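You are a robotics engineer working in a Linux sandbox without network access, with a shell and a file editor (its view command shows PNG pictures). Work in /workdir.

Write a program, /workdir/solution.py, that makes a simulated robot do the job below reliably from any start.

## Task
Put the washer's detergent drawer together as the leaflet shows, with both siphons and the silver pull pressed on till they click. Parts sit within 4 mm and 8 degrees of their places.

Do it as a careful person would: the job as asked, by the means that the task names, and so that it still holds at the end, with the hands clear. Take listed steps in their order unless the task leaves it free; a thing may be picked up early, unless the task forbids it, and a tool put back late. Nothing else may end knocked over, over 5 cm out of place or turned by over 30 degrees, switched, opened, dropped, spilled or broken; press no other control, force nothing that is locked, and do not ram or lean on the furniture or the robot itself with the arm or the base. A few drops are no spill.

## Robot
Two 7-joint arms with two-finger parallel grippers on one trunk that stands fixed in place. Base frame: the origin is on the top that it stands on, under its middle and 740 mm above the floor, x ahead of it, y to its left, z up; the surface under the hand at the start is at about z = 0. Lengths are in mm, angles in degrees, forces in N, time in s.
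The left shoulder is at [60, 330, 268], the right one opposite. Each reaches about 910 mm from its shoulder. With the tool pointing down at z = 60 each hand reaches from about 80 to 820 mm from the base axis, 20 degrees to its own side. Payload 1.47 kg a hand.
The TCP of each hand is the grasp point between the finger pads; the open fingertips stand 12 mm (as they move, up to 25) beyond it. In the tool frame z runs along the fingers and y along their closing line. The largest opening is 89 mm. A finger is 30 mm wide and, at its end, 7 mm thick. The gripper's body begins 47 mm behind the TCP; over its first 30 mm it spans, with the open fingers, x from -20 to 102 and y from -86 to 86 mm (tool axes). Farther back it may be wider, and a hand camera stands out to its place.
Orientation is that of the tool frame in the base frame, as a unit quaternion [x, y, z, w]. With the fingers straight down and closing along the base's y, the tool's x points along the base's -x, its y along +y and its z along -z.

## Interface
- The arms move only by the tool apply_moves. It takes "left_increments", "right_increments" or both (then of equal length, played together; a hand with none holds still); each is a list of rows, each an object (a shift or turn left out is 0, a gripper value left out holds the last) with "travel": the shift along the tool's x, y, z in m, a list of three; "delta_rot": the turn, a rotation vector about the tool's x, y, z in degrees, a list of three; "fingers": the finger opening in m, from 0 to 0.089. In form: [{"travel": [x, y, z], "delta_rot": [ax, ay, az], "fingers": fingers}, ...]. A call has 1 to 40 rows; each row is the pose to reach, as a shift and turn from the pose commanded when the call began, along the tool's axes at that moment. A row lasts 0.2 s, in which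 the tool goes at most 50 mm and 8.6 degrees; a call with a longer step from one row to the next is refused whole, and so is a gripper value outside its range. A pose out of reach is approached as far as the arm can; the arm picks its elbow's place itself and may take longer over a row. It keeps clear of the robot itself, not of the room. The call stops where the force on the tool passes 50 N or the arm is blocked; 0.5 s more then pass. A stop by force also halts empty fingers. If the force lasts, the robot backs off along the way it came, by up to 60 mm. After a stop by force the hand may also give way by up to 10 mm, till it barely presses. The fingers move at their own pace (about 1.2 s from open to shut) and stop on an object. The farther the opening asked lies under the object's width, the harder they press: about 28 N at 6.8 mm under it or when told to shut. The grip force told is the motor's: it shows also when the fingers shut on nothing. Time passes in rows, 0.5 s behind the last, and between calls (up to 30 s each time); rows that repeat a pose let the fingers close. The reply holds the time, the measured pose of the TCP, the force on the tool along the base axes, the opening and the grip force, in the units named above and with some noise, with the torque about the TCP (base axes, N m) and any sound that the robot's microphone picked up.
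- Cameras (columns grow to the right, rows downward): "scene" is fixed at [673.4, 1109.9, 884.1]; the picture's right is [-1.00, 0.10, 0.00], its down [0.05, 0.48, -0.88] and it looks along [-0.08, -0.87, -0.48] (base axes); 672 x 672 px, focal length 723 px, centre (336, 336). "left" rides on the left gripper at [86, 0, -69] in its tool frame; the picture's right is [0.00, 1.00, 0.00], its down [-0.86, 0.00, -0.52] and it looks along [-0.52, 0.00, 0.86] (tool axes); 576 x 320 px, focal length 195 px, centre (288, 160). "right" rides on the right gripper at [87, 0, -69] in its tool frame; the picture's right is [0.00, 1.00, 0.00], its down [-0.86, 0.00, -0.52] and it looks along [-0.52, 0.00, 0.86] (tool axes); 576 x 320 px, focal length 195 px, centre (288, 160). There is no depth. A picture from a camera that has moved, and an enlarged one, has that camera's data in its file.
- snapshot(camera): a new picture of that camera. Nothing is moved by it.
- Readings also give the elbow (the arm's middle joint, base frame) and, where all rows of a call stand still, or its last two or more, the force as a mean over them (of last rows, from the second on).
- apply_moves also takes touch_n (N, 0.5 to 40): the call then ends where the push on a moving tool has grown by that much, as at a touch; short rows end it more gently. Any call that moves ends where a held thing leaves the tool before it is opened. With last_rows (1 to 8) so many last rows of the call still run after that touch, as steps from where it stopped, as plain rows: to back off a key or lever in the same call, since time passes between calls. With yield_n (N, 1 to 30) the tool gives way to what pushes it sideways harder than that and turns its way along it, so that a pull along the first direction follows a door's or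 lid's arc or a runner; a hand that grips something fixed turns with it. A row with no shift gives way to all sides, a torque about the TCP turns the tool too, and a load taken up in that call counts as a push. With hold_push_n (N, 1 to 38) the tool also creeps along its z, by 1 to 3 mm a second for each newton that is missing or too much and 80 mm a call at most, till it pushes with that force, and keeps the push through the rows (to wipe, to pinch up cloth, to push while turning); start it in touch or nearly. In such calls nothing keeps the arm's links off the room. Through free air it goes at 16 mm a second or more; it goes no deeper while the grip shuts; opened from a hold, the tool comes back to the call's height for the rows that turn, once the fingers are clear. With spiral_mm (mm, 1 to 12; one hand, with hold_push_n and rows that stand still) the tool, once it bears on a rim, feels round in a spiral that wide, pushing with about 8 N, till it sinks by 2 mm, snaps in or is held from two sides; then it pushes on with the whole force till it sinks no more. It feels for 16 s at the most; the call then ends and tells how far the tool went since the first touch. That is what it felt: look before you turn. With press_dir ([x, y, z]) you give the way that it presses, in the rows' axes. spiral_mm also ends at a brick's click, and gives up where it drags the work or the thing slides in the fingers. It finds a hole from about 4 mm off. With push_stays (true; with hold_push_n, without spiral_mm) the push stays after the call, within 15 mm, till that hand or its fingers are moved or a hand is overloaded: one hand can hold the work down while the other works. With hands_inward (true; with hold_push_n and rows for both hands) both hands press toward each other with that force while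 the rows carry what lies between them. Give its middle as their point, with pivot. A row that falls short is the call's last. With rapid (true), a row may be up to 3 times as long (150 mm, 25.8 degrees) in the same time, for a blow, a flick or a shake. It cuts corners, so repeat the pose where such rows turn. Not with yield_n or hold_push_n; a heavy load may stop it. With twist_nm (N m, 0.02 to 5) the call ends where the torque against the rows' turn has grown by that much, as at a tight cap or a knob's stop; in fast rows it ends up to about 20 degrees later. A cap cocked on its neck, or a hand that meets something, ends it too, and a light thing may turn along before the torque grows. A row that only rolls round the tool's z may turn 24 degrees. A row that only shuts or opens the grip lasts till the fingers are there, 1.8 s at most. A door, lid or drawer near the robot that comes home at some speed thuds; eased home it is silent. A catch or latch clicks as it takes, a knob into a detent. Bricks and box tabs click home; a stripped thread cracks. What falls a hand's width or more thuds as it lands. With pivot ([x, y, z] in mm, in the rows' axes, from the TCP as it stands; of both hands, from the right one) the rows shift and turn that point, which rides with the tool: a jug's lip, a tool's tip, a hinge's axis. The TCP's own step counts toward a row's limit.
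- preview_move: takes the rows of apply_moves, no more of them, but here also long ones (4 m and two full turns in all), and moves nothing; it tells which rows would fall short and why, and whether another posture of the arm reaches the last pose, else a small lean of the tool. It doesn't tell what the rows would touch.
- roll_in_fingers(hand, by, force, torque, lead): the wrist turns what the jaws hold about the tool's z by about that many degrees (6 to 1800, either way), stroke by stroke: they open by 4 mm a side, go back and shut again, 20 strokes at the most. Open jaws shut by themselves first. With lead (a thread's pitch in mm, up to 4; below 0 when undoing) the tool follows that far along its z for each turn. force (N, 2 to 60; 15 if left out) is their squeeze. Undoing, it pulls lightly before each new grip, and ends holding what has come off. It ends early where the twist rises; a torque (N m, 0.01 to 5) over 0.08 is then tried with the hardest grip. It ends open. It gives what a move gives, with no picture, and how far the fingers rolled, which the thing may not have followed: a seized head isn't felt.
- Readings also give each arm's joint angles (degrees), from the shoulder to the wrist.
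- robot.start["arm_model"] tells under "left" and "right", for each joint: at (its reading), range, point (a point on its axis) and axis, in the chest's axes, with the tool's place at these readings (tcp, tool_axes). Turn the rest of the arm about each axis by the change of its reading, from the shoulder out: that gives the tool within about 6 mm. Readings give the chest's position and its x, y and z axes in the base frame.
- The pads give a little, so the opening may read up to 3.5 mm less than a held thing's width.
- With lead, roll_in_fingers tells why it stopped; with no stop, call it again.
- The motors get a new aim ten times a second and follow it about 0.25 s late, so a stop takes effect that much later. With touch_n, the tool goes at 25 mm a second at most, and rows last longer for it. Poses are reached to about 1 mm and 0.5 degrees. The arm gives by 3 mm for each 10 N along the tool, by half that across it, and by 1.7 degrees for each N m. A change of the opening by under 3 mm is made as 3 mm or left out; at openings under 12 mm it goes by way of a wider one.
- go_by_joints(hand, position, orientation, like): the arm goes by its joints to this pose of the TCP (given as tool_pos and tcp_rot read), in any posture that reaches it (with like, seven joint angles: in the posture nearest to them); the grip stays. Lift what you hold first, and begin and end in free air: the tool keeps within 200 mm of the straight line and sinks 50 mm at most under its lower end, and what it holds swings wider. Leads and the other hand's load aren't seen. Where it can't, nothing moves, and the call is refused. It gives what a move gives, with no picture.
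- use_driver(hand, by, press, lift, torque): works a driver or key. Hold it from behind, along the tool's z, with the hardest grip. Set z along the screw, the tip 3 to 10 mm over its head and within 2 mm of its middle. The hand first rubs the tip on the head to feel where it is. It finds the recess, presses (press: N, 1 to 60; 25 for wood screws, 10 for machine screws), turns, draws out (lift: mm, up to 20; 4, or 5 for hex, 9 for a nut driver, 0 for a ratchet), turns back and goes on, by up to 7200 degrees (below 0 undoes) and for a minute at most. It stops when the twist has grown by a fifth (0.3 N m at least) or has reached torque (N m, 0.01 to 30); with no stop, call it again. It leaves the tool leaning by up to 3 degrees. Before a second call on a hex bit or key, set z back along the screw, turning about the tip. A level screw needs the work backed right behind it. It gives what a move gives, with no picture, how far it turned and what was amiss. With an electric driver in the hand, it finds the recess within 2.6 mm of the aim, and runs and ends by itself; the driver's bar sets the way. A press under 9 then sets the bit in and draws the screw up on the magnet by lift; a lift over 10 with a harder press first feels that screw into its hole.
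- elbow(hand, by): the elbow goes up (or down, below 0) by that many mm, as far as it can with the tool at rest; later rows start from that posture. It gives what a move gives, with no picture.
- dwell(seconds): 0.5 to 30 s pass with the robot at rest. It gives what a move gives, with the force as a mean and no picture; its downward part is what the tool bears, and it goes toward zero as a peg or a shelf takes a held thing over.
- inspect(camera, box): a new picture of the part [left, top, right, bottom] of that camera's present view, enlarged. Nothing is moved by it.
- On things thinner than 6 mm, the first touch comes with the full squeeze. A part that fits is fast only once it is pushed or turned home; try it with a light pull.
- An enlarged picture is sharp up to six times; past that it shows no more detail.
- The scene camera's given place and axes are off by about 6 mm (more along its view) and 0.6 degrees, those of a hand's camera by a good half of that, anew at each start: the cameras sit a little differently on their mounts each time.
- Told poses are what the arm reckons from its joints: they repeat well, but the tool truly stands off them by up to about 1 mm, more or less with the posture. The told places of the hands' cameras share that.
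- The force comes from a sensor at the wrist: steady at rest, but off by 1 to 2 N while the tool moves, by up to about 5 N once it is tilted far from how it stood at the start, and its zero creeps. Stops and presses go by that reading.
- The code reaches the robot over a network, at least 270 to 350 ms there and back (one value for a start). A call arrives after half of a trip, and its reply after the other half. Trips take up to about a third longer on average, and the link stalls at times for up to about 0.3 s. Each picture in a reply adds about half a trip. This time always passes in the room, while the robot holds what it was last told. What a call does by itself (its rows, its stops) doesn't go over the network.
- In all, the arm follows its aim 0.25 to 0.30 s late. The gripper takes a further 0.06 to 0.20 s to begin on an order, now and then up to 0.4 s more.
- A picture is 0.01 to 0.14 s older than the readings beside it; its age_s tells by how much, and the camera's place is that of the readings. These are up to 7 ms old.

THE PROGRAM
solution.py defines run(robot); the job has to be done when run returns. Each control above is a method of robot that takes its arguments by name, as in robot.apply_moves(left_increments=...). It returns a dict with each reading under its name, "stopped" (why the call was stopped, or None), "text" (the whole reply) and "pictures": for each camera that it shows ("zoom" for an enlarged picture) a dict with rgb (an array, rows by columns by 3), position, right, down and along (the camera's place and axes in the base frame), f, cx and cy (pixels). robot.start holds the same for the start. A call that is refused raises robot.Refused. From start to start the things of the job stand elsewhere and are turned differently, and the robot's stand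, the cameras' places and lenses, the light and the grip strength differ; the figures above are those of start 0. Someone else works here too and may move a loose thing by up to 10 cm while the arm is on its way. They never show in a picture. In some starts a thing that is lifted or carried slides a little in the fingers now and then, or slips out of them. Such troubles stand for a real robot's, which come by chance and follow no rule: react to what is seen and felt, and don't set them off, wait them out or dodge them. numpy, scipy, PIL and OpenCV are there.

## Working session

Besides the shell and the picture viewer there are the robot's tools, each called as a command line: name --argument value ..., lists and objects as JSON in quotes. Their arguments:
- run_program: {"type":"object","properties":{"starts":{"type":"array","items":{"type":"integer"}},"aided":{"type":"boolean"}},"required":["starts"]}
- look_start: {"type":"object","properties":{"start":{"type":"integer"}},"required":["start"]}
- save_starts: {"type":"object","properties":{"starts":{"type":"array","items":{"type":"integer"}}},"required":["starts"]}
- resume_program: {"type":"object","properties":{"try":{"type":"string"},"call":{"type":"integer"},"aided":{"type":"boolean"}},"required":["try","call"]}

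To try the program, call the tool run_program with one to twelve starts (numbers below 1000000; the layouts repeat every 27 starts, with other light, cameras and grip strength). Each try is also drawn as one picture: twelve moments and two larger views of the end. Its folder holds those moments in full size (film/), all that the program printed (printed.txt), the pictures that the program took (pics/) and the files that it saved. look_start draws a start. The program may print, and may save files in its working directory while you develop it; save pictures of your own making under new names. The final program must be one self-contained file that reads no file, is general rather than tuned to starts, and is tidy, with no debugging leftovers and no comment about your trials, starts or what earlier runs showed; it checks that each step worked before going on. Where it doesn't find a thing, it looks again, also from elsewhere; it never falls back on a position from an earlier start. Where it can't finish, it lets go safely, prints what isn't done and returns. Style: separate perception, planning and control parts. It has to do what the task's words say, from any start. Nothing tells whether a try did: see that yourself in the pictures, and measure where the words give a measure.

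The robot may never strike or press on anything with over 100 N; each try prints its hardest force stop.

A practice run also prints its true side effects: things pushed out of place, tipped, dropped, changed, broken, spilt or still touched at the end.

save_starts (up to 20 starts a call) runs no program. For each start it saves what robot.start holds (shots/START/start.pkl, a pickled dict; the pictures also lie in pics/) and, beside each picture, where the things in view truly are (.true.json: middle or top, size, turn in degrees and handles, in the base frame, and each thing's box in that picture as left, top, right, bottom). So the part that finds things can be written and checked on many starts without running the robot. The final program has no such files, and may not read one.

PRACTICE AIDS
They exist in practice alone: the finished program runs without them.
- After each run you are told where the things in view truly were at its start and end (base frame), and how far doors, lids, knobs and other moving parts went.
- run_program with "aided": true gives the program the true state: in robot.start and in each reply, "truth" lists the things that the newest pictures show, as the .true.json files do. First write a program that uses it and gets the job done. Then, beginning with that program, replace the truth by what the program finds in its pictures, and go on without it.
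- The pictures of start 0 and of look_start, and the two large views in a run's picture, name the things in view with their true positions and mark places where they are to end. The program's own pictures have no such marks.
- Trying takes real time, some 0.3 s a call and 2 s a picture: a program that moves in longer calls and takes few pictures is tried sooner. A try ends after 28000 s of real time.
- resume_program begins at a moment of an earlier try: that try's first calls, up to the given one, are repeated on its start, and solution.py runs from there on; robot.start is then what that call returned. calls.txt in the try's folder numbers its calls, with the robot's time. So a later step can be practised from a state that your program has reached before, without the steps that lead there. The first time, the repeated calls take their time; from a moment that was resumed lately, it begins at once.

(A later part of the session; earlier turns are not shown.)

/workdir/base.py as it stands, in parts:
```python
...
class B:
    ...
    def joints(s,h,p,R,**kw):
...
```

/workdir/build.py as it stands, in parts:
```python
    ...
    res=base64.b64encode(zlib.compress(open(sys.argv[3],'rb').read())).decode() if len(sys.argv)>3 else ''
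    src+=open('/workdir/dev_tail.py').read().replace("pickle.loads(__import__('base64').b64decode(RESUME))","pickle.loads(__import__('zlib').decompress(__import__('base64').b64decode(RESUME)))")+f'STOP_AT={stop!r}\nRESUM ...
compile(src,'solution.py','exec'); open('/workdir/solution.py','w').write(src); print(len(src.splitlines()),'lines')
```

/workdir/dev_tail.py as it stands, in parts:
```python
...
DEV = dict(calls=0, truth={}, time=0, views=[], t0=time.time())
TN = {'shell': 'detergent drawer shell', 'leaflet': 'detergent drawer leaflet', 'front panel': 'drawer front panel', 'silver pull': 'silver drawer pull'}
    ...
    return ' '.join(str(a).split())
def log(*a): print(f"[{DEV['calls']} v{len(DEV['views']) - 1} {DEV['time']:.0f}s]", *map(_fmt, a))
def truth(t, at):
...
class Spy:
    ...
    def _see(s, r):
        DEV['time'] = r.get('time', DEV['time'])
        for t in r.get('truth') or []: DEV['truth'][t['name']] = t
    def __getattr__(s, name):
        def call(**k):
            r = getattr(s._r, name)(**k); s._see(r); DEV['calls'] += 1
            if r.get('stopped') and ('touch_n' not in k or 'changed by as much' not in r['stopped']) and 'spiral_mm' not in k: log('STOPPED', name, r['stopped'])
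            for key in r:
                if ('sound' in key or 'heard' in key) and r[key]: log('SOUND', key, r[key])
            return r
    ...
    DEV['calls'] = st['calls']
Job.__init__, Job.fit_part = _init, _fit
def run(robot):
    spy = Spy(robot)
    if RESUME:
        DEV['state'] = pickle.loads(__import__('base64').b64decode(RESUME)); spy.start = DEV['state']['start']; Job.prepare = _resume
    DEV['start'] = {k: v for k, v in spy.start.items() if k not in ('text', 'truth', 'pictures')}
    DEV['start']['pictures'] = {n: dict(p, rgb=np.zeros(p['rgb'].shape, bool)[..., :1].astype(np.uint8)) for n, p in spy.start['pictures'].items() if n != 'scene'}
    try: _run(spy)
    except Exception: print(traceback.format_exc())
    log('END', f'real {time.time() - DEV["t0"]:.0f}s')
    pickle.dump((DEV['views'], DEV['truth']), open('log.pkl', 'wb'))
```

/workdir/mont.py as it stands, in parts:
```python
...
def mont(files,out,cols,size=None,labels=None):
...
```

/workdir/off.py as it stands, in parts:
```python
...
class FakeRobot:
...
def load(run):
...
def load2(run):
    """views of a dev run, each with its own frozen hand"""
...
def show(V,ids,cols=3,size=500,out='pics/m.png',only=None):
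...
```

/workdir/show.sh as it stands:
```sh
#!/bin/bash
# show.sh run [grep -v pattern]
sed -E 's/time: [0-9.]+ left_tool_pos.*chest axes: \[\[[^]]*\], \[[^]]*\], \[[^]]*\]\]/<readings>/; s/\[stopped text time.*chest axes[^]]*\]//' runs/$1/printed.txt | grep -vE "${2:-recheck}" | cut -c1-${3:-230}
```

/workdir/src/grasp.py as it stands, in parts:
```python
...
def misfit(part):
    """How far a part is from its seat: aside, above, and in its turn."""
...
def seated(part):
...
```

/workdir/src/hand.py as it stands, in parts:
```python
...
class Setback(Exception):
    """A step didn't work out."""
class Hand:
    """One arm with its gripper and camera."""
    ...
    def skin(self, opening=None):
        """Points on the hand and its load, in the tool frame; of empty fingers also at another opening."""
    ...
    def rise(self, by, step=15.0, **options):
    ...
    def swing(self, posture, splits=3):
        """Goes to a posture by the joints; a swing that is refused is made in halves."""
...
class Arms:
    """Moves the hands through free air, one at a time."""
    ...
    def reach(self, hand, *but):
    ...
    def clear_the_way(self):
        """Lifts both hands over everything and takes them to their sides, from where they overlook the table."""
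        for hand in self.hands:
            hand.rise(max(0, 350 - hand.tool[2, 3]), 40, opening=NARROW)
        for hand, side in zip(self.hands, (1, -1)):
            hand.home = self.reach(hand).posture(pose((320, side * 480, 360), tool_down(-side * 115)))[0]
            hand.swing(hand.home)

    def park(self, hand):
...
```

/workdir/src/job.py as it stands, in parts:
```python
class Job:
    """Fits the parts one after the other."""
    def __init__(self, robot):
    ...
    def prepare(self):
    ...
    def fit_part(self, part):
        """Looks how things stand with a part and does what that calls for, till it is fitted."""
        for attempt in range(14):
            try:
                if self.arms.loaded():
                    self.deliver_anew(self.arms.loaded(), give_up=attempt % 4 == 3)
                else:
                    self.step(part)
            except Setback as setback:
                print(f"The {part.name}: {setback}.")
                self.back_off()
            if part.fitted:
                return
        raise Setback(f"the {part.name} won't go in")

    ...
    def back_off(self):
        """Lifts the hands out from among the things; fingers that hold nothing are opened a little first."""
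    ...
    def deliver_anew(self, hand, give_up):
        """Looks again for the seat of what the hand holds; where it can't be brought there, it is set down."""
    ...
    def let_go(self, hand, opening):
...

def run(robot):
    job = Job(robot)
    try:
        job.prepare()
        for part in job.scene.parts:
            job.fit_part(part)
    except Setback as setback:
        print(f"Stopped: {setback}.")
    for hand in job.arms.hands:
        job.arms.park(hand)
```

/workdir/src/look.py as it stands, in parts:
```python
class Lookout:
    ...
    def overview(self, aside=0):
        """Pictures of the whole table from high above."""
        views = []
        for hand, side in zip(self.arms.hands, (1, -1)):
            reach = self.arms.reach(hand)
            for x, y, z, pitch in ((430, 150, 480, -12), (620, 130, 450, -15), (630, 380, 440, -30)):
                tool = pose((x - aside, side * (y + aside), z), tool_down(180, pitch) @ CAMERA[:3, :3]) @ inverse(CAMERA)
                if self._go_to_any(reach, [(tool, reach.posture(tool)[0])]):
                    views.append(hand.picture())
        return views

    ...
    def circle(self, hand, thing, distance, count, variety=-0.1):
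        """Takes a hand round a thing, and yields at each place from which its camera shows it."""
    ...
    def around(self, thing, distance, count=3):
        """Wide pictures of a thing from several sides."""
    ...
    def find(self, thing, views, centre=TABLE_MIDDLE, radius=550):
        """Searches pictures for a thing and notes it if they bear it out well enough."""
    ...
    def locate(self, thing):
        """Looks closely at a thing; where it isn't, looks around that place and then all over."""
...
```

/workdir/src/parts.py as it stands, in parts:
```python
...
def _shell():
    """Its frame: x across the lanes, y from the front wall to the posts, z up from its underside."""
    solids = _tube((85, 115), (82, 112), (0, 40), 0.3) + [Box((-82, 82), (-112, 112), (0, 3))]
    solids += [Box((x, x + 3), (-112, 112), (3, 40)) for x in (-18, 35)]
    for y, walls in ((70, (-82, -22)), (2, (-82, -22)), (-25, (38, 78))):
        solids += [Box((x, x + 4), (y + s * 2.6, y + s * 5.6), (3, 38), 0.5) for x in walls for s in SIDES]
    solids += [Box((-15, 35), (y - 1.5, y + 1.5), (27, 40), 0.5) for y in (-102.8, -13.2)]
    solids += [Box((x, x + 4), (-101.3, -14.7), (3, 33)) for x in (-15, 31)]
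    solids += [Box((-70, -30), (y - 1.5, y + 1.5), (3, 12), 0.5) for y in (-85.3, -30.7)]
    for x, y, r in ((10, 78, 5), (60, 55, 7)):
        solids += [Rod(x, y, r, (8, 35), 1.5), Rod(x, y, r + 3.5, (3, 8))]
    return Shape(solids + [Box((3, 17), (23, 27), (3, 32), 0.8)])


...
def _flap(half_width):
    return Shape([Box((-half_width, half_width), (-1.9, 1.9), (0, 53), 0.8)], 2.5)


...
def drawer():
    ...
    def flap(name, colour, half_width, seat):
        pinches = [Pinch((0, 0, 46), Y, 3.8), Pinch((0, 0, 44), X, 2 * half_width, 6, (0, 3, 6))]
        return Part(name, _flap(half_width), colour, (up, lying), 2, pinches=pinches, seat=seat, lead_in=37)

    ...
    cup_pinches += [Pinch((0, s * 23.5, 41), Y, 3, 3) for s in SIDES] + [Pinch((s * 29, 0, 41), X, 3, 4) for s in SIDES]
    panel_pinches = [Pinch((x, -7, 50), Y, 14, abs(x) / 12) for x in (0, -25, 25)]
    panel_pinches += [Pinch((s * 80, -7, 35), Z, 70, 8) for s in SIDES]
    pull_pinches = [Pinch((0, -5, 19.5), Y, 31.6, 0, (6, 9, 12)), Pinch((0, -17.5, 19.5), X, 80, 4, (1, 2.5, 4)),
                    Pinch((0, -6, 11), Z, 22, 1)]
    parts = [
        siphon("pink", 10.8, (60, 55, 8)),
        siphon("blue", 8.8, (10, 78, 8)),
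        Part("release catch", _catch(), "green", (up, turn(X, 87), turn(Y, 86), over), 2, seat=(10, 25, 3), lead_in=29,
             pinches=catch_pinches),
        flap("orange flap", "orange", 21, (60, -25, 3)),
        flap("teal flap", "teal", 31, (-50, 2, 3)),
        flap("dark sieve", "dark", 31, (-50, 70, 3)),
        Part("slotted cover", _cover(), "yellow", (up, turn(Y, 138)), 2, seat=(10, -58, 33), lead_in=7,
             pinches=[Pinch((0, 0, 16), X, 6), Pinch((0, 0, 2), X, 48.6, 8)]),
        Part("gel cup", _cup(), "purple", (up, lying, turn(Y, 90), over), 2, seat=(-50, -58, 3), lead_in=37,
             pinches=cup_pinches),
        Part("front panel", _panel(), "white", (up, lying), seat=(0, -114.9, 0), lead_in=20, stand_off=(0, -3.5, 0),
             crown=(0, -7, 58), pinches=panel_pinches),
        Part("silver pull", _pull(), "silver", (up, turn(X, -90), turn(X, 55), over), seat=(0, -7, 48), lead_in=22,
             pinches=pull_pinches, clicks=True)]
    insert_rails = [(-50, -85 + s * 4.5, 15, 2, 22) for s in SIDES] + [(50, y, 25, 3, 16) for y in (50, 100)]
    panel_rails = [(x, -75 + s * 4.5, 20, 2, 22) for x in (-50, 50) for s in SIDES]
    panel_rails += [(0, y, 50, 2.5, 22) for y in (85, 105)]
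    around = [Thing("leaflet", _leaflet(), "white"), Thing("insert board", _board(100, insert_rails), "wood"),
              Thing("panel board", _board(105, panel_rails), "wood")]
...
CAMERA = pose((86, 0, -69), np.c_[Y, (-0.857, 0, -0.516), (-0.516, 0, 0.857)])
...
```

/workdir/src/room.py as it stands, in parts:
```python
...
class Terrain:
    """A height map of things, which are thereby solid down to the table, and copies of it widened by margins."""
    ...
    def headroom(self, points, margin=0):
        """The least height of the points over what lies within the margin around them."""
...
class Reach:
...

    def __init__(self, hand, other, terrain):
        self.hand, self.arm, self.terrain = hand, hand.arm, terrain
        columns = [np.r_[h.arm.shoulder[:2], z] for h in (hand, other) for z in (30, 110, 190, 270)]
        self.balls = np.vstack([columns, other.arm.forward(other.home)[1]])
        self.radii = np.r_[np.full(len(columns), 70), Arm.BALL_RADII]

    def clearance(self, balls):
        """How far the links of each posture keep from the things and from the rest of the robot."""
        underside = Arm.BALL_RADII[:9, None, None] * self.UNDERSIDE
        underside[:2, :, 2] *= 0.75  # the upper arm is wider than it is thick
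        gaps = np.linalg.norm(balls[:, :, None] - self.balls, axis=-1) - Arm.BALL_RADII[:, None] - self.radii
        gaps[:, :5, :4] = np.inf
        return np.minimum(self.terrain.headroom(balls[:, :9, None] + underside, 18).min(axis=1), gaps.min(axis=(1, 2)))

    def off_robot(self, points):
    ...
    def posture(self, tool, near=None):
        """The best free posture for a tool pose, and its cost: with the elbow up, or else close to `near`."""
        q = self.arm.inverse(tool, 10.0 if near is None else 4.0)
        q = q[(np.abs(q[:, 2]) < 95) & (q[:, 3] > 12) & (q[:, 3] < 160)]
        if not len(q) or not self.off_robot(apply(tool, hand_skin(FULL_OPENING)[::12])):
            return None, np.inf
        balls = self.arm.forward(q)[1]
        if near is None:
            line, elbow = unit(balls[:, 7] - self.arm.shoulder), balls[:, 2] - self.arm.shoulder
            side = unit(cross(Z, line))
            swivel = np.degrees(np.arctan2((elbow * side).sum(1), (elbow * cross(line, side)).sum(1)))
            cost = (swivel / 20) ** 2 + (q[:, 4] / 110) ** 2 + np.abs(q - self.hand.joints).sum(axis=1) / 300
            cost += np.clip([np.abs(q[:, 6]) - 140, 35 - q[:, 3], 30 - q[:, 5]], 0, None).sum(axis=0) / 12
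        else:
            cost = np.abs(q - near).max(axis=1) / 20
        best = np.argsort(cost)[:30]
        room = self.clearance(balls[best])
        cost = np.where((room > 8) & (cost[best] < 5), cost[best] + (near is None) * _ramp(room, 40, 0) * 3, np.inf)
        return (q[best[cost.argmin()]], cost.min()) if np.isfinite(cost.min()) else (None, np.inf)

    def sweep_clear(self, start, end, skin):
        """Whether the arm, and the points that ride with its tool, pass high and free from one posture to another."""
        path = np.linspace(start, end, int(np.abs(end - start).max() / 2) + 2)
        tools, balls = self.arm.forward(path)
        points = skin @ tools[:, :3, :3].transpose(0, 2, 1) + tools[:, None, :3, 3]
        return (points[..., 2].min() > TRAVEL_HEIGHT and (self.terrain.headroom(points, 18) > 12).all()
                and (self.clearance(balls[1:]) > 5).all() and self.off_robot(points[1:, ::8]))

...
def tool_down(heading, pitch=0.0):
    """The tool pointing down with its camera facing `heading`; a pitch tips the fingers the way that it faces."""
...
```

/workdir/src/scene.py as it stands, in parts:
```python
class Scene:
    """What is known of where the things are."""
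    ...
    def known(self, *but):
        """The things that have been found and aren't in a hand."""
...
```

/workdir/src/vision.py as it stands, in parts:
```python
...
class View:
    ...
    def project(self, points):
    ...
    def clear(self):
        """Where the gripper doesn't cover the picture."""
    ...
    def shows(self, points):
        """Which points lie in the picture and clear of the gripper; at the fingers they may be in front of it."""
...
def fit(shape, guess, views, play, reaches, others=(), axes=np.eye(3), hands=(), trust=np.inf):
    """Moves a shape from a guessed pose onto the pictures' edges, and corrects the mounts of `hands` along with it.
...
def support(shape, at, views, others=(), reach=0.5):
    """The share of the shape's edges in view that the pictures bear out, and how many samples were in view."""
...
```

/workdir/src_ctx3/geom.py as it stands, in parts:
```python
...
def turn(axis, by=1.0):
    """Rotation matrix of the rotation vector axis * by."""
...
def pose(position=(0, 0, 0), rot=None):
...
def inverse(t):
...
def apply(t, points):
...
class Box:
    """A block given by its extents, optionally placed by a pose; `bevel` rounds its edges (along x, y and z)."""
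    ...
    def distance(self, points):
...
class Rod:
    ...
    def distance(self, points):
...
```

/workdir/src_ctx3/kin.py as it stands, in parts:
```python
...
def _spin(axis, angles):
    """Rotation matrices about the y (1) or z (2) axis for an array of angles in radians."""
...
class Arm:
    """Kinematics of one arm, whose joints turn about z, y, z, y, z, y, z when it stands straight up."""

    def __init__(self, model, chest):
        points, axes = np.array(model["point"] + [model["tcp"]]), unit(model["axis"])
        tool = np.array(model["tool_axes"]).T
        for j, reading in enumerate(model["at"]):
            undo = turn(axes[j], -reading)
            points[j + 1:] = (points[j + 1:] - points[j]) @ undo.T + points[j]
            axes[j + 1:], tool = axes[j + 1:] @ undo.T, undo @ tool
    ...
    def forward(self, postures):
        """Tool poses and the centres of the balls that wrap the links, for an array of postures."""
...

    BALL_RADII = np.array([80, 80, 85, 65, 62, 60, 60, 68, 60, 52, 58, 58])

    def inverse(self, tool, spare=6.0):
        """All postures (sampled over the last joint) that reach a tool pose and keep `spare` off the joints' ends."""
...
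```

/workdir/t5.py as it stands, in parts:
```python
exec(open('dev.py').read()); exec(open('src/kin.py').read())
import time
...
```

```bash
cd /workdir; cat > t14.py <<'E'
exec(open('off.py').read())
r=FakeRobot(3); sc=Scene(); A=Arms(r,sc)
for hand,side in zip(A.hands,(1,-1)):
    hand.home=A.reach(hand).posture(pose((320, side * 480, 360), tool_down(-side * 115)))[0]
for hand,side in zip(A.hands,(1,-1)):
    print(hand.name,'start',hand.joints,'home',hand.home,'signs',hand.arm.signs); hand.joints=hand.home
    for x, y, z, pitch in ((430, 150, 480, -12), (620, 130, 450, -15), (630, 380, 440, -30)):
        tool = pose((x, side * y, z), tool_down(180, pitch) @ CAMERA[:3, :3]) @ inverse(CAMERA)
        hand.joints=A.reach(hand).posture(tool)[0]; print(hand.joints)
V=load2('016_start3')
ims=[]
for i in (2,3,5,6,4,7):
    im=V[i].rgb.copy()
    for s in (330,-330):
        for z in (0,268):
            u=V[i].project(np.array([60,s,z])); cv2.circle(im,tuple(u.round().astype(int).tolist()),2,(255,0,0),-1)
    ims.append(Image.fromarray(im))
mont(ims,'pics/m.png',2,800,[2,3,5,6,4,7])
E
python t14.py
```

```text
left start [  38.2  -20.9  -16.   125.4   -5.8   74.9 -155.3] home [-27.77 -34.14  -1.52 125.93  -0.85  88.19  36.  ] signs [-1.  1. -1.  1. -1.  1. -1.]
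[ 35.15 -31.81   0.29 121.7   -6.86  80.42  36.  ]
[111.15  -3.83 -83.93  99.69 -11.95  67.66  30.  ]
[ 20.73 -11.92 -25.25 122.25  -3.9   38.85  -3.  ]
right start [  61.   -24.3  -22.7  120.8   -9.2   81.9 -138.5] home [-27.74 -34.11  -1.56 125.93  -0.88  88.17  36.  ] signs [1. 1. 1. 1. 1. 1. 1.]
[ 35.18 -31.82   0.26 121.72  -6.88  80.41  36.  ]
[111.01  -3.85 -83.79  99.71 -11.97  67.65  30.  ]
[ 20.84 -11.92 -25.37 122.24  -3.92  38.85  -3.  ]
```

View /workdir/pics/m.png

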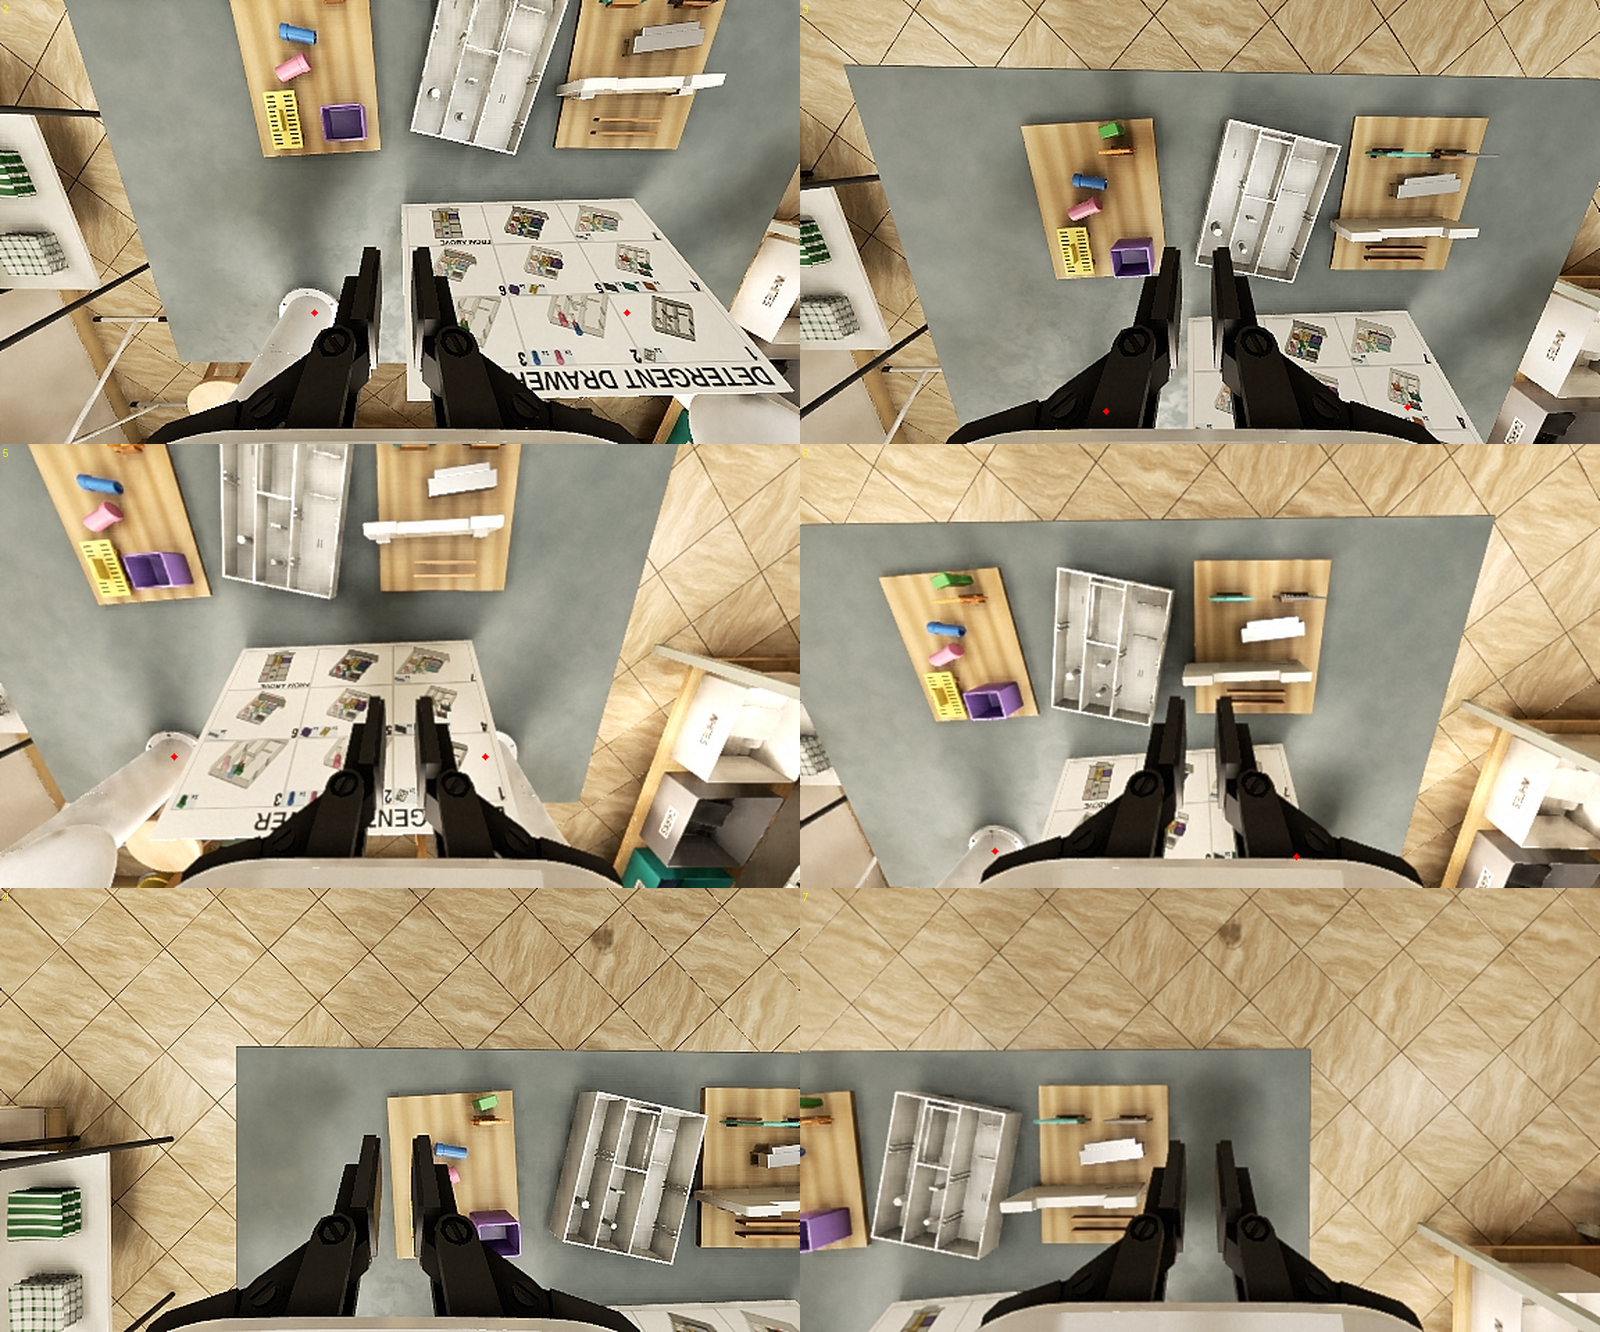

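```bash
cd /workdir; cat > t15.py <<'E'
exec(open('off.py').read())
ims=[];L=[]
for n in range(30):
    r=FakeRobot(n); p=r.start['pictures']['scene']; R=np.array([p['right'],p['down'],p['along']])
    pr=lambda P:(lambda q:np.array([p['cx'],p['cy']])+p['f']*q[...,:2]/q[...,2:])((P-np.array(p['position']))@R.T)
    for name in ('left','right'):
        h=Hand(r,name); s=h.arm.shoulder; u=pr(s)
        if (u>50).all() and (u<622).all():
            L.append((np.linalg.norm(s-p['position']),n,name))
            k=4; im=cv2.resize(p['rgb'],None,fx=k,fy=k,interpolation=cv2.INTER_CUBIC)
            q=np.radians(h.joints[0])*h.arm.signs[0]; y=np.array([-np.sin(q),np.cos(q),0])
            for d in (-120,-80,-40,0,40,80,120):
                cv2.circle(im,tuple((pr(s+d*y)*k).round().astype(int).tolist()),4,(255,0,0) if d>0 else (0,0,255) if d<0 else (0,200,0),-1)
            for b,rad in zip(h.arm.forward(h.joints)[1],Arm.BALL_RADII):
                cv2.circle(im,tuple((pr(b)*k).round().astype(int).tolist()),int(k*rad*p['f']/np.linalg.norm(b-p['position'])),(255,0,255),1)
            c=(u*k).astype(int); ims.append(Image.fromarray(im).crop((c[0]-450,c[1]-650,c[0]+450,c[1]+250)))
print([(round(d),n,m) for d,n,m in L])
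ids=[i for i in np.argsort([l[0] for l in L]) if L[i][2]=='left'][:4]+[i for i in np.argsort([l[0] for l in L]) if L[i][2]=='right'][:4]
mont([ims[i] for i in ids],'pics/m.png',4,450,[str(L[i][1:]) for i in ids])
E
python t15.py
```

```text
[(1682, 0, 'right'), (1654, 1, 'left'), (1824, 1, 'right'), (2584, 2, 'right'), (2112, 3, 'right'), (1617, 4, 'right'), (1992, 5, 'right'), (1463, 6, 'right'), (1530, 7, 'right'), (1635, 8, 'right'), (2284, 9, 'right'), (2258, 10, 'right'), (1548, 11, 'right'), (1481, 12, 'right'), (1421, 13, 'right'), (2033, 14, 'left'), (2088, 14, 'right'), (2426, 15, 'left'), (2429, 15, 'right'), (2086, 16, 'right'), (1242, 17, 'left'), (1526, 17, 'right'), (2243, 18, 'right'), (1622, 19, 'right'), (1648, 20, 'left'), (1293, 20, 'right'), (2177, 21, 'right'), (1705, 22, 'right'), (1754, 23, 'right'), (1513, 24, 'left'), (1649, 24, 'right'), (2273, 25, 'right'), (1635, 26, 'right'), (2064, 27, 'right'), (1848, 28, 'right'), (1228, 29, 'left'), (1537, 29, 'right')]
```

View /workdir/pics/m.png

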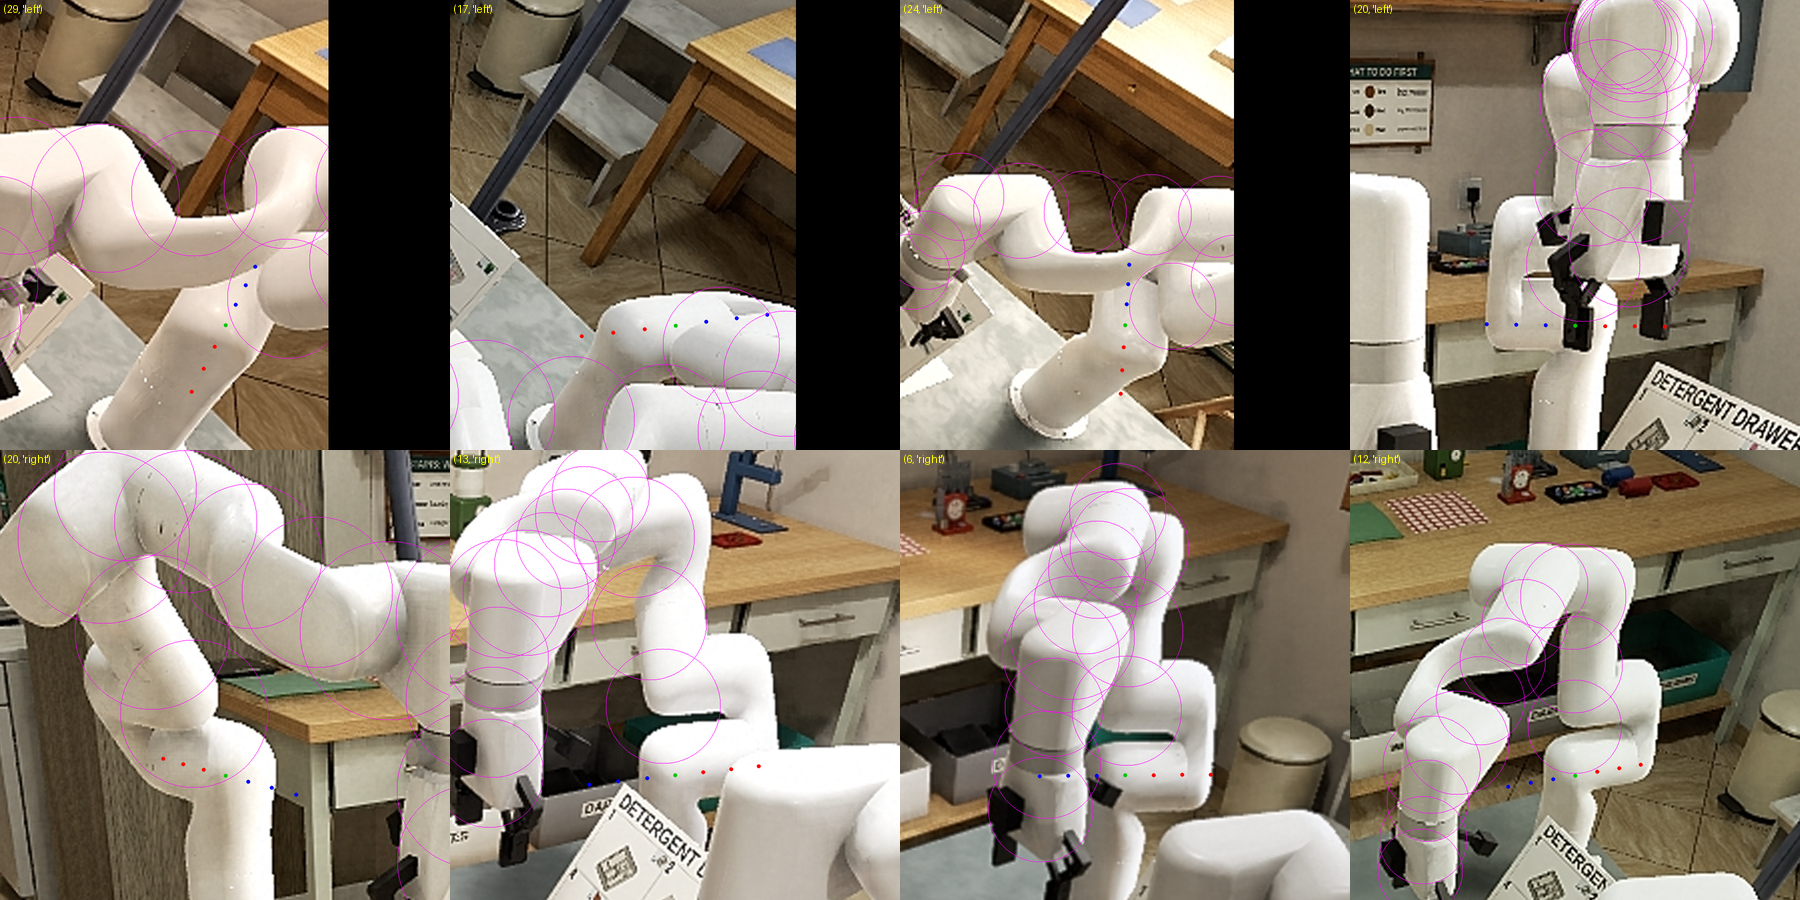

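```bash
cd /workdir; cat > t16.py <<'E'
exec(open('off.py').read())
import json
for s in range(27):
    T={}
    for f in glob.glob(f'shots/{s}/pics/*.true.json'):
        d=json.load(open(f)); d=d if isinstance(d,list) else d.get('things',d)
        for t in d: T[t['name']]=t
    t=T.get('detergent drawer leaflet')
    if not t: print(s,'none'); continue
    sc=Scene(); R=turn(Z,t['yaw']); P=pose(np.array(t['centre'])-R@sc.leaflet.shape.middle,R)
    e=apply(P,[(x,52,264) for x in np.linspace(-210,210,43)])
    r=FakeRobot(s); out=[]
    for n,sg in (('left',-1),('right',1)):
        h=Hand(r,n); d=(e-h.arm.shoulder)[:,:2]; i=np.linalg.norm(d,axis=1).argmin(); out.append(f"{n} {np.linalg.norm(d[i]):.0f}@{np.degrees(np.arctan2(sg*d[i,1],d[i,0])):.0f} j1={h.joints[0]:.0f}")
    print(s,t['centre'],t['yaw'],out, {k[:6]:[round(x) for x in v['centre'][:2]] for k,v in T.items() if 'board' in k or 'shell' in k} if s==20 else '')
E
python t16.py
```

```text
0 [230.0, -41.0, 133.0] 102.0 ['left 192@67 j1=36', 'right 177@24 j1=58'] 
1 [212.0, 45.0, 133.0] 85.0 ['left 137@31 j1=79', 'right 189@65 j1=63'] 
2 [218.0, 25.0, 133.0] 92.0 ['left 137@45 j1=37', 'right 182@52 j1=48'] 
3 [209.0, -71.0, 133.0] 92.0 ['left 212@65 j1=38', 'right 114@25 j1=61'] 
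4 [218.0, 50.0, 133.0] 98.0 ['left 110@46 j1=80', 'right 213@51 j1=36'] 
5 [210.0, -3.0, 133.0] 84.0 ['left 168@45 j1=39', 'right 145@59 j1=75'] 
6 [216.0, 51.0, 133.0] 89.0 ['left 126@33 j1=40', 'right 199@60 j1=62'] 
7 [212.0, -26.0, 133.0] 91.0 ['left 175@57 j1=62', 'right 138@42 j1=48'] 
8 [199.0, 35.0, 133.0] 92.0 ['left 117@48 j1=68', 'right 180@59 j1=61'] 
9 [201.0, -40.0, 133.0] 78.0 ['left 203@49 j1=39', 'right 106@65 j1=81'] 
10 [220.0, -77.0, 133.0] 93.0 ['left 222@64 j1=39', 'right 125@19 j1=61'] 
11 [219.0, 23.0, 133.0] 82.0 ['left 164@34 j1=62', 'right 171@63 j1=104'] 
12 [215.0, -20.0, 133.0] 95.0 ['left 168@60 j1=38', 'right 154@39 j1=84'] 
13 [235.0, -108.0, 133.0] 85.0 ['left 265@58 j1=39', 'right 105@9 j1=80'] 
14 [230.0, 2.0, 133.0] 73.0 ['left 213@32 j1=73', 'right 158@68 j1=63'] 
15 [224.0, -16.0, 133.0] 76.0 ['left 209@38 j1=-47', 'right 137@63 j1=75'] 
16 [185.0, -36.0, 133.0] 94.0 ['left 170@70 j1=62', 'right 119@43 j1=58'] 
17 [173.0, -46.0, 133.0] 92.0 ['left 176@73 j1=108', 'right 99@47 j1=82'] 
18 [218.0, -17.0, 133.0] 81.0 ['left 191@44 j1=39', 'right 135@57 j1=94'] 
19 [205.0, 40.0, 133.0] 85.0 ['left 134@35 j1=75', 'right 181@66 j1=28'] 
20 [495.0, 102.0, 133.0] -19.0 ['left 276@23 j1=35', 'right 606@65 j1=104'] {'deterg': [536, -267], 'insert': [786, -218], 'panel ': [280, -246]}
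21 [222.0, 76.0, 133.0] 93.0 ['left 109@26 j1=39', 'right 228@58 j1=83'] 
22 [217.0, 23.0, 133.0] 100.0 ['left 129@58 j1=36', 'right 197@44 j1=-49'] 
23 [213.0, -15.0, 133.0] 80.0 ['left 188@43 j1=61', 'right 134@61 j1=76'] 
24 [203.0, -21.0, 133.0] 77.0 ['left 193@44 j1=61', 'right 124@69 j1=76'] 
25 [207.0, -40.0, 133.0] 76.0 ['left 212@46 j1=71', 'right 109@66 j1=66'] 
26 [222.0, -6.0, 133.0] 106.0 ['left 158@70 j1=36', 'right 200@32 j1=-50'] 
```

```bash
cd /workdir; python - <<'E'
def sub(f,a,b,n=1):
    s=open(f).read(); assert s.count(a)>=1,(f,a); open(f,'w').write(s.replace(a,b) if n==0 else s.replace(a,b,n))
k='src/kin.py'
sub(k,'''stands straight up."""
''','''stands straight up."""
    BALL_RADII = np.array([80, 80, 85, 65, 62, 60, 60, 68, 60, 52, 58, 58])
''')
sub(k,'''    BALL_RADII = np.array([80, 80, 85, 65, 62, 60, 60, 68, 60, 52, 58, 58])

    def inverse''','''    def housing(self, postures):
        """Points on the shoulder's housing, which stands out to the inner side."""
        q = np.radians(postures) * self.signs
        ring = _spin(1, np.radians(np.arange(0, 360, 30))) @ (47 * X)
        points = np.vstack([ring + (0, y * self.signs[0], z) for y in (45, 70, 90, 110, 128) for z in (0, 60, 120)])
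        return self.shoulder + points @ (_spin(2, q[..., 0]) @ _spin(1, q[..., 1])).swapaxes(-1, -2)

    def inverse''')
r='src/room.py'
sub(r,'''    def __init__(self, hand, other, terrain):
        self.hand, self.arm, self.terrain = hand, hand.arm, terrain
''','''    def __init__(self, hand, other, terrain):
        self.hand, self.arm, self.terrain = hand, hand.arm, terrain
        # Till the tall leaflet has been found, the shoulder's housing is kept turned away from the table.
        self.least_turn = -180 if terrain.maps[0].max() > 200 else 20
''')
sub(r,'''    def clearance(self, balls):
        """How far the links of each posture keep from the things and from the rest of the robot."""
''','''    def clearance(self, postures):
        """How far the links of each posture keep from the things and from the rest of the robot."""
        balls, housing = self.arm.forward(postures)[1], self.arm.housing(postures)
        margins = Terrain.MARGINS[::-1]
        shoulder = np.select([self.terrain.headroom(housing, m) > 3 for m in margins], [1.5 * m for m in margins], -9)
''')
sub(r,'''        return np.minimum(self.terrain.headroom(balls[:, :9, None] + underside, 18).min(axis=1), gaps.min(axis=(1, 2)))
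''','''        links = self.terrain.headroom(balls[:, :9, None] + underside, 18).min(axis=1)
        return np.min([shoulder, links, gaps.min(axis=(1, 2))], axis=0)
''')
sub(r,'''        q = q[(np.abs(q[:, 2]) < 95) & (q[:, 3] > 12) & (q[:, 3] < 160)]
''','''        q = q[(q[:, 0] > self.least_turn) & (np.abs(q[:, 2]) < 95) & (q[:, 3] > 12) & (q[:, 3] < 160)]
''')
sub(r,"room = self.clearance(balls[best])","room = self.clearance(q[best])")
sub(r,'''        balls = self.arm.forward(q)[1]
        if near is None:
''','''        if near is None:
            balls = self.arm.forward(q)[1]
''')
sub(r,'''        tools, balls = self.arm.forward(path)
''','''        tools, room = self.arm.forward(path)[0], self.clearance(path)
''')
sub(r,"(self.clearance(balls[1:]) > 5).all()","(room > min(5, room[0] - 2)).all()")
sub(r,'''            cost = np.abs(q - near).max(axis=1) / 20
''','''            apart = q - near
            apart[:, [0, 2]] = apart[:, [0, 2]] @ [[1, 0.4], [1, -0.4]]  # an upright arm trades one for the other
            cost = np.abs(apart).max(axis=1) / 20
''') if 0 else None
p='src/parts.py'
sub(p,"[Box((-82, 82), (-112, 112), (0, 3))]","[Box((-82, 82), (-112, 112), (0, 4))]")
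sub(p,"(-1.9, 1.9), (0, 53), 0.8)","(-1.9, 1.9), (0, 53.6), 0.8)")
sub(p,"seat=(10, 25, 3), lead_in=29","seat=(10, 25, 4), lead_in=28")
sub(p,"seat=seat, lead_in=37","seat=seat, lead_in=36")
sub(p,"(60, -25, 3)","(60, -25, 4)"); sub(p,"(-50, 2, 3)","(-50, 2, 4)"); sub(p,"(-50, 70, 3)","(-50, 70, 4)")
sub(p,"seat=(-50, -58, 3), lead_in=37","seat=(-50, -58, 4), lead_in=36")
sub(p,"seat=(0, -114.9, 0), lead_in=20","seat=(0, -114.9, 1), lead_in=20")
j='src/job.py'
s=open(j).read(); s=s[:s.index('\n\ndef run(robot):')]
s+='''
    def inspect(self):
        """Looks at the drawer from several sides; a part that isn't seen in its seat no longer counts as fitted."""
        scene, shell = self.scene, self.scene.shell
        views = self.lookout.around(shell, 210, 4)
        if self.lookout.find(shell, views, shell.middle, 20) < 0.42:
            self.lookout.locate(shell)
            views = self.lookout.around(shell, 210, 4)
        for part in scene.parts:
            others = scene.known(part)
            part.pose = fit(part.shape, part.pose, views, (2, 2, 3, 2, 2, 2), (3, 2, 1.4, 1, 0.7, 0.5), others)
            part.fitted = part.fitted and support(part.shape, part.pose, views, others)[0] > 0.4 and seated(part)
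            log("FINAL", part.name, part.fitted, support(part.shape, part.pose, views, others)[0], list(misfit(part)))  # dev

    def withdraw(self):
        """Sets down what is still held and takes the hands clear."""
        for hand in self.arms.hands:
            with contextlib.suppress(Setback):
                if hand.part:
                    self.deliver_anew(hand, give_up=True)
            if hand.part:
                hand.rise(-apply(hand.tool, hand.skin())[:, 2].min(), 4, touch_n=3)
                self.let_go(hand, hand.width + 10)
            with contextlib.suppress(Setback):
                self.back_off()
                self.arms.park(hand)


def run(robot):
    job = Job(robot)
    parts = job.scene.parts
    try:
        job.prepare()
        for _ in range(3):
            for part in parts:
                job.fit_part(part)
            job.inspect()
            if all(part.fitted for part in parts):
                break
    except (Setback, robot.Refused) as trouble:
        print(f"Stopped: {trouble}.")
    job.withdraw()
    missing = [part.name for part in parts if not part.fitted]
    print(f"Not fitted: {', '.join(missing)}." if missing else "The drawer is put together.")
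'''
s=s.replace('''        for attempt in range(14):
            try:''','''        for attempt in range(14):
            if part.fitted:
                return
            try:''').replace('''            if part.fitted:
                return
        raise Setback(f"the {part.name} won't go in")''','''        if not part.fitted:
            raise Setback(f"the {part.name} won't go in")''')
open(j,'w').write(s)
d='dev_tail.py'
sub(d,'''            for key in r:
''','''            tr = DEV['truth'].get('detergent drawer leaflet')
            if tr and 'job' in DEV and 'left_joint angles' in r:
                lf = DEV['job'].scene.leaflet; R = turn(Z, tr['yaw']); inv = inverse(pose(tr['centre'] - R @ lf.shape.middle, R))
                for h in DEV['job'].arms.hands:
                    q = np.array(r[h.name + '_joint angles']); d = lf.shape.distance(apply(inv, h.arm.housing(q))).min()
                    if d < DEV.get('near', 15) - 1: DEV['near'] = d; log('NEAR LEAFLET', name, h.name, d, q)
            for key in r:
''')
sub(d,'''DEV['truth'][t['name']] = t
''','''
            o = DEV['truth'].get(t['name']); DEV['truth'][t['name']] = t
            if o and ('leaflet' in t['name'] or 'board' in t['name'] or 'shell' in t['name']) and np.linalg.norm(np.subtract(o['centre'], t['centre'])) > 3.5: log('SHIFT', t['name'], o['centre'], t['centre'])
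''')
# dev only: a close picture of the leaflet
sub(d,'''Job.__init__, Job.fit_part = _init, _fit
''','''Job.__init__, Job.fit_part = _init, _fit
_picture = Hand.picture
def _pic(s, target=None, radius=None):
    v = _picture(s, target, radius); tr = DEV['truth'].get('detergent drawer leaflet')
    if tr and DEV['calls'] < 40 and DEV.get('leaf', 0) < 2:
        R = turn(Z, tr['yaw']); lf = DEV['job'].scene.leaflet; P = pose(tr['centre'] - R @ lf.shape.middle, R)
        c = apply(P, [(x, y, z) for x in (115, 165) for y, z in ((-92, 14), (-60, 70))])
        if v.shows(c).all(): DEV['leaf'] = DEV.get('leaf', 0) + 1; _picture(s, c.mean(axis=0), 45); DEV['views'][-1]['leaf'] = P
    return v
Hand.picture = _pic
''')
E
python t14.py 2>&1 | head -8; python build.py dev
```

```text
AttributeError: 'NoneType' object has no attribute 'radians'

The above exception was the direct cause of the following exception:

Traceback (most recent call last):
  File "/workdir/t14.py", line 4, in <module>
    hand.home=A.reach(hand).posture(pose((320, side * 480, 360), tool_down(-side * 115)))[0]
              ~~~~~~~^^^^^^
2004 lines
```

```bash
cd /workdir; python - <<'E'
def sub(f,a,b,n=1):
    s=open(f).read(); assert s.count(a)>=1,(f,a); open(f,'w').write(s.replace(a,b) if n==0 else s.replace(a,b,n))
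h='src/hand.py'
sub(h,'''        for hand, side in zip(self.hands, (1, -1)):
            hand.home = self.reach(hand).posture(pose((320, side * 480, 360), tool_down(-side * 115)))[0]
            hand.swing(hand.home)
''','''        self.choose_homes()
        for hand in self.hands:
            hand.swing(hand.home)

    def choose_homes(self):
        """Parks each hand as far out as its shoulder is free to turn."""
        for hand, side in zip(self.hands, (1, -1)):
            reach = self.reach(hand)
            options = [reach.posture(pose((320, side * y, 360), tool_down(-side * 115))) for y in range(480, 200, -40)]
            hand.home = options[np.argmin([cost + k / 3 for k, (_, cost) in enumerate(options)])][0]
''')
sub('src/look.py','''        views = []
        for hand in reversed(self.arms.hands):
''','''        self.arms.choose_homes()
        views = []
        for hand in reversed(self.arms.hands):
''')
E
cat > t14.py <<'E'
exec(open('off.py').read())
import json
for n in (3,9,25,17,20,22):
    r=FakeRobot(n); sc=Scene(); A=Arms(r,sc)
    A.choose_homes(); print(n,[(h.home.round(),h.arm.forward(h.home)[0][:3,3].round()) for h in A.hands[1:]])
    hand=A.hands[1]; hand.joints=hand.home; hand.tool=hand.arm.forward(hand.home)[0]
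    for x, y, z, pitch in ((430, 150, 480, -12), (620, 130, 450, -15), (630, 380, 440, -30)) if n==3 else ():
        tool = pose((x, -y, z), tool_down(180, pitch) @ CAMERA[:3, :3]) @ inverse(CAMERA)
        q,c=A.reach(hand).posture(tool); print(q,c)
    T={}
    for f in glob.glob(f'shots/{n}/pics/*.true.json'):
        d=json.load(open(f)); d=d if isinstance(d,list) else d.get('things',d)
        for t in d: T[t['name']]=t
    t=T['detergent drawer leaflet']; R=turn(Z,t['yaw']); sc.leaflet.pose=pose(np.array(t['centre'])-R@sc.leaflet.shape.middle,R)
    A.choose_homes(); print('  known',[(h.home.round(),h.arm.forward(h.home)[0][:3,3].round()) for h in A.hands[1:]])
    re=A.reach(hand)
    for x,y in ((430,-330),(520,-250),(680,-380),(600,-200),(450,0)):
        t0=time.time(); q,c=re.posture(pose((x,y,50),tool_down(180))); print('   ',x,y,q if q is None else q.round(),'%.1f'%c,'%.3f'%(time.time()-t0))
E
python t14.py
```

```text
3 [(array([ 21., -41.,  -6., 130.,  -4.,  91.,  81.]), array([ 320., -280.,  360.]))]
[ 35.18 -31.82   0.26 121.72  -6.88  80.41  36.  ] 0.4033163472920027
[111.01  -3.85 -83.79  99.71 -11.97  67.65  30.  ] 1.206641643089013
[ 20.84 -11.92 -25.37 122.24  -3.92  38.85  -3.  ] 0.8165398624974598
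  known [(array([-11., -38.,  -8., 128.,  -5.,  90.,  48.]), array([ 320., -440.,  360.]))]
    430 -330 [ -0.   2.   0. 150.  -0.  29.   0.] 1.0 0.003
    520 -250 [ 12.  16.  -2. 129.   1.  35.   9.] 0.8 0.002
    680 -380 [-12.  41.   9.  88.  -8.  51.   0.] 2.0 0.002
    600 -200 [ 16.  30.  -3. 108.   2.  43.  12.] 1.0 0.002
    450 0 [ 36.  23.   4. 119.  -3.  38.  42.] 0.7 0.002
9 [(array([ 21., -41.,  -6., 130.,  -4.,  91.,  81.]), array([ 320., -280.,  360.]))]
  known [(array([ 17., -43.,  -9., 130.,  -6.,  92.,  75.]), array([ 320., -320.,  360.]))]
    430 -330 [ 52.   3. -51. 150.   4.  29.  -3.] 1.2 0.003
    520 -250 [ 21.  17. -11. 129.   5.  35.   6.] 0.8 0.002
    680 -380 [ 20.  46. -33.  87.  29.  55. -21.] 3.5 0.002
    600 -200 [ 22.  30.  -9. 108.   7.  43.   9.] 0.9 0.002
    450 0 [ 36.  23.   4. 119.  -2.  38.  42.] 1.0 0.002
25 [(array([ 21., -41.,  -6., 130.,  -4.,  91.,  81.]), array([ 320., -280.,  360.]))]
  known [(array([ 21., -41.,  -6., 130.,  -4.,  91.,  81.]), array([ 320., -280.,  360.]))]
    430 -330 [ 50.   3. -49. 149.   4.  29.  -3.] 1.1 0.003
    520 -250 [ 21.  17. -11. 129.   5.  35.   6.] 0.8 0.003
    680 -380 [ 20.  46. -33.  87.  29.  55. -21.] 3.5 0.003
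    600 -200 [ 22.  30.  -9. 108.   7.  43.   9.] 0.9 0.003
    450 0 [ 23.  24.  17. 119. -11.  39.  48.] 1.0 0.003
17 [(array([ 21., -41.,  -6., 130.,  -4.,  91.,  81.]), array([ 320., -280.,  360.]))]
  known [(array([  6., -42.,  -2., 131.,  -1.,  91.,  69.]), array([ 320., -320.,  360.]))]
    430 -330 [ 51.   3. -51. 150.   4.  29.  -3.] 1.2 0.003
    520 -250 [ 12.  16.  -3. 129.   1.  35.   9.] 0.8 0.002
    680 -380 [ 2. 41. -9. 88.  7. 51. -9.] 2.8 0.002
    600 -200 [ 16.  30.  -3. 108.   2.  43.  12.] 1.6 0.002
    450 0 [ 36.  23.   4. 119.  -2.  38.  42.] 0.7 0.002
20 [(array([ 21., -41.,  -6., 130.,  -4.,  91.,  81.]), array([ 320., -280.,  360.]))]
  known [(array([-28., -34.,  -2., 126.,  -1.,  88.,  36.]), array([ 320., -480.,  360.]))]
    430 -330 [  0.   2.  -0. 149.   0.  29.   0.] 1.0 0.003
    520 -250 [ 12.  16.  -2. 129.   1.  35.   9.] 0.8 0.002
    680 -380 [-2. 41. -3. 88.  2. 51. -6.] 1.0 0.002
    600 -200 [ 16.  30.  -3. 108.   2.  43.  12.] 0.8 0.002
    450 0 [ 36.  23.   4. 119.  -3.  38.  42.] 0.7 0.002
22 [(array([ 21., -41.,  -6., 130.,  -4.,  91.,  81.]), array([ 320., -280.,  360.]))]
  known [(array([-28., -34.,  -2., 126.,  -1.,  88.,  36.]), array([ 320., -480.,  360.]))]
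    430 -330 [ -1.   2.   1. 149.  -0.  29.   0.] 1.0 0.003
    520 -250 [ 12.  16.  -2. 129.   1.  35.   9.] 0.8 0.003
    680 -380 [-2. 41. -3. 88.  2. 51. -6.] 1.0 0.002
    600 -200 [ 16.  30.  -3. 108.   2.  43.  12.] 0.8 0.003
    450 0 [ 36.  23.   4. 119.  -3.  38.  42.] 0.7 0.003
```

```bash
cd /workdir; python - <<'E'
def sub(f,a,b,n=1):
    s=open(f).read(); assert s.count(a)>=1,(f,a); open(f,'w').write(s.replace(a,b) if n==0 else s.replace(a,b,n))
sub('src/room.py',"cost = (swivel / 20) ** 2 + (q[:, 4] / 110) ** 2 +","cost = (swivel / 20) ** 2 + (q[:, 2] / 90) ** 2 + (q[:, 4] / 110) ** 2 +")
d='dev_tail.py'
sub(d,'''def log(*a): print(f"[{DEV['calls']} v{len(DEV['views']) - 1} {DEV['time']:.0f}s]", *map(_fmt, a))''',
'''_print = print
def log(*a):
    with open('log.txt', 'a') as f: _print(f"[{DEV['calls']} v{len(DEV['views']) - 1} {DEV['time']:.0f}s]", *map(_fmt, a), file=f)
def print(*a): log('PRINT', *a); _print(f"[{DEV['calls']}]", *[str(x)[:600 if 'Traceback' not in str(x) else 3000][-700:] for x in a])
def verdict():
    T = DEV['truth']; s = T.get('detergent drawer shell')
    if not s: return
    sc = Scene(); R = turn(Z, s['yaw']); sc.shell.pose = pose(s['centre'] - R @ sc.shell.shape.middle, R); out = []
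    for p in sc.parts:
        p.pose = p.base.pose @ pose(p.seat); t = T.get(TN.get(p.name, p.name))
        if t:
            d = np.linalg.norm(p.middle - t['centre']); y = abs((t['yaw'] - s['yaw'] + 180 / p.twins) % (360 / p.twins) - 180 / p.twins) * (p.twins < 3)
            out.append((d, max(y, t['tilt']), p.name))
    print('TRUE worst', f"{max(out)[0]:.1f} mm {max(out)[2]}, {max(o[1] for o in out):.0f} deg; off:", [o[2] for o in out if o[0] > 3.5 or o[1] > 7], f'real {time.time() - DEV["t0"]:.0f}s')''')
sub(d,"    log('END', f'real","    verdict(); log('END', f'real")
open('show.sh','w').write('''#!/bin/bash
# show.sh run [grep -v pattern] [width]
grep -vE "${2:-recheck}" runs/$1/log.txt | cut -c1-${3:-230}
''')
open('odd.sh','w').write('''#!/bin/bash
for r in runs/$1*; do echo "== $r"; grep -E "${2:-PRINT|SPIRAL|MOVED|STOPPED|SHIFT|NEAR|off posture|CHECK .* False|FINAL .* False|plan .* to \\[|SOUND.*[^p]$}" $r/log.txt | cut -c1-${3:-170}; done
''')
E
chmod +x odd.sh; python build.py dev
```

```text
2025 lines
```

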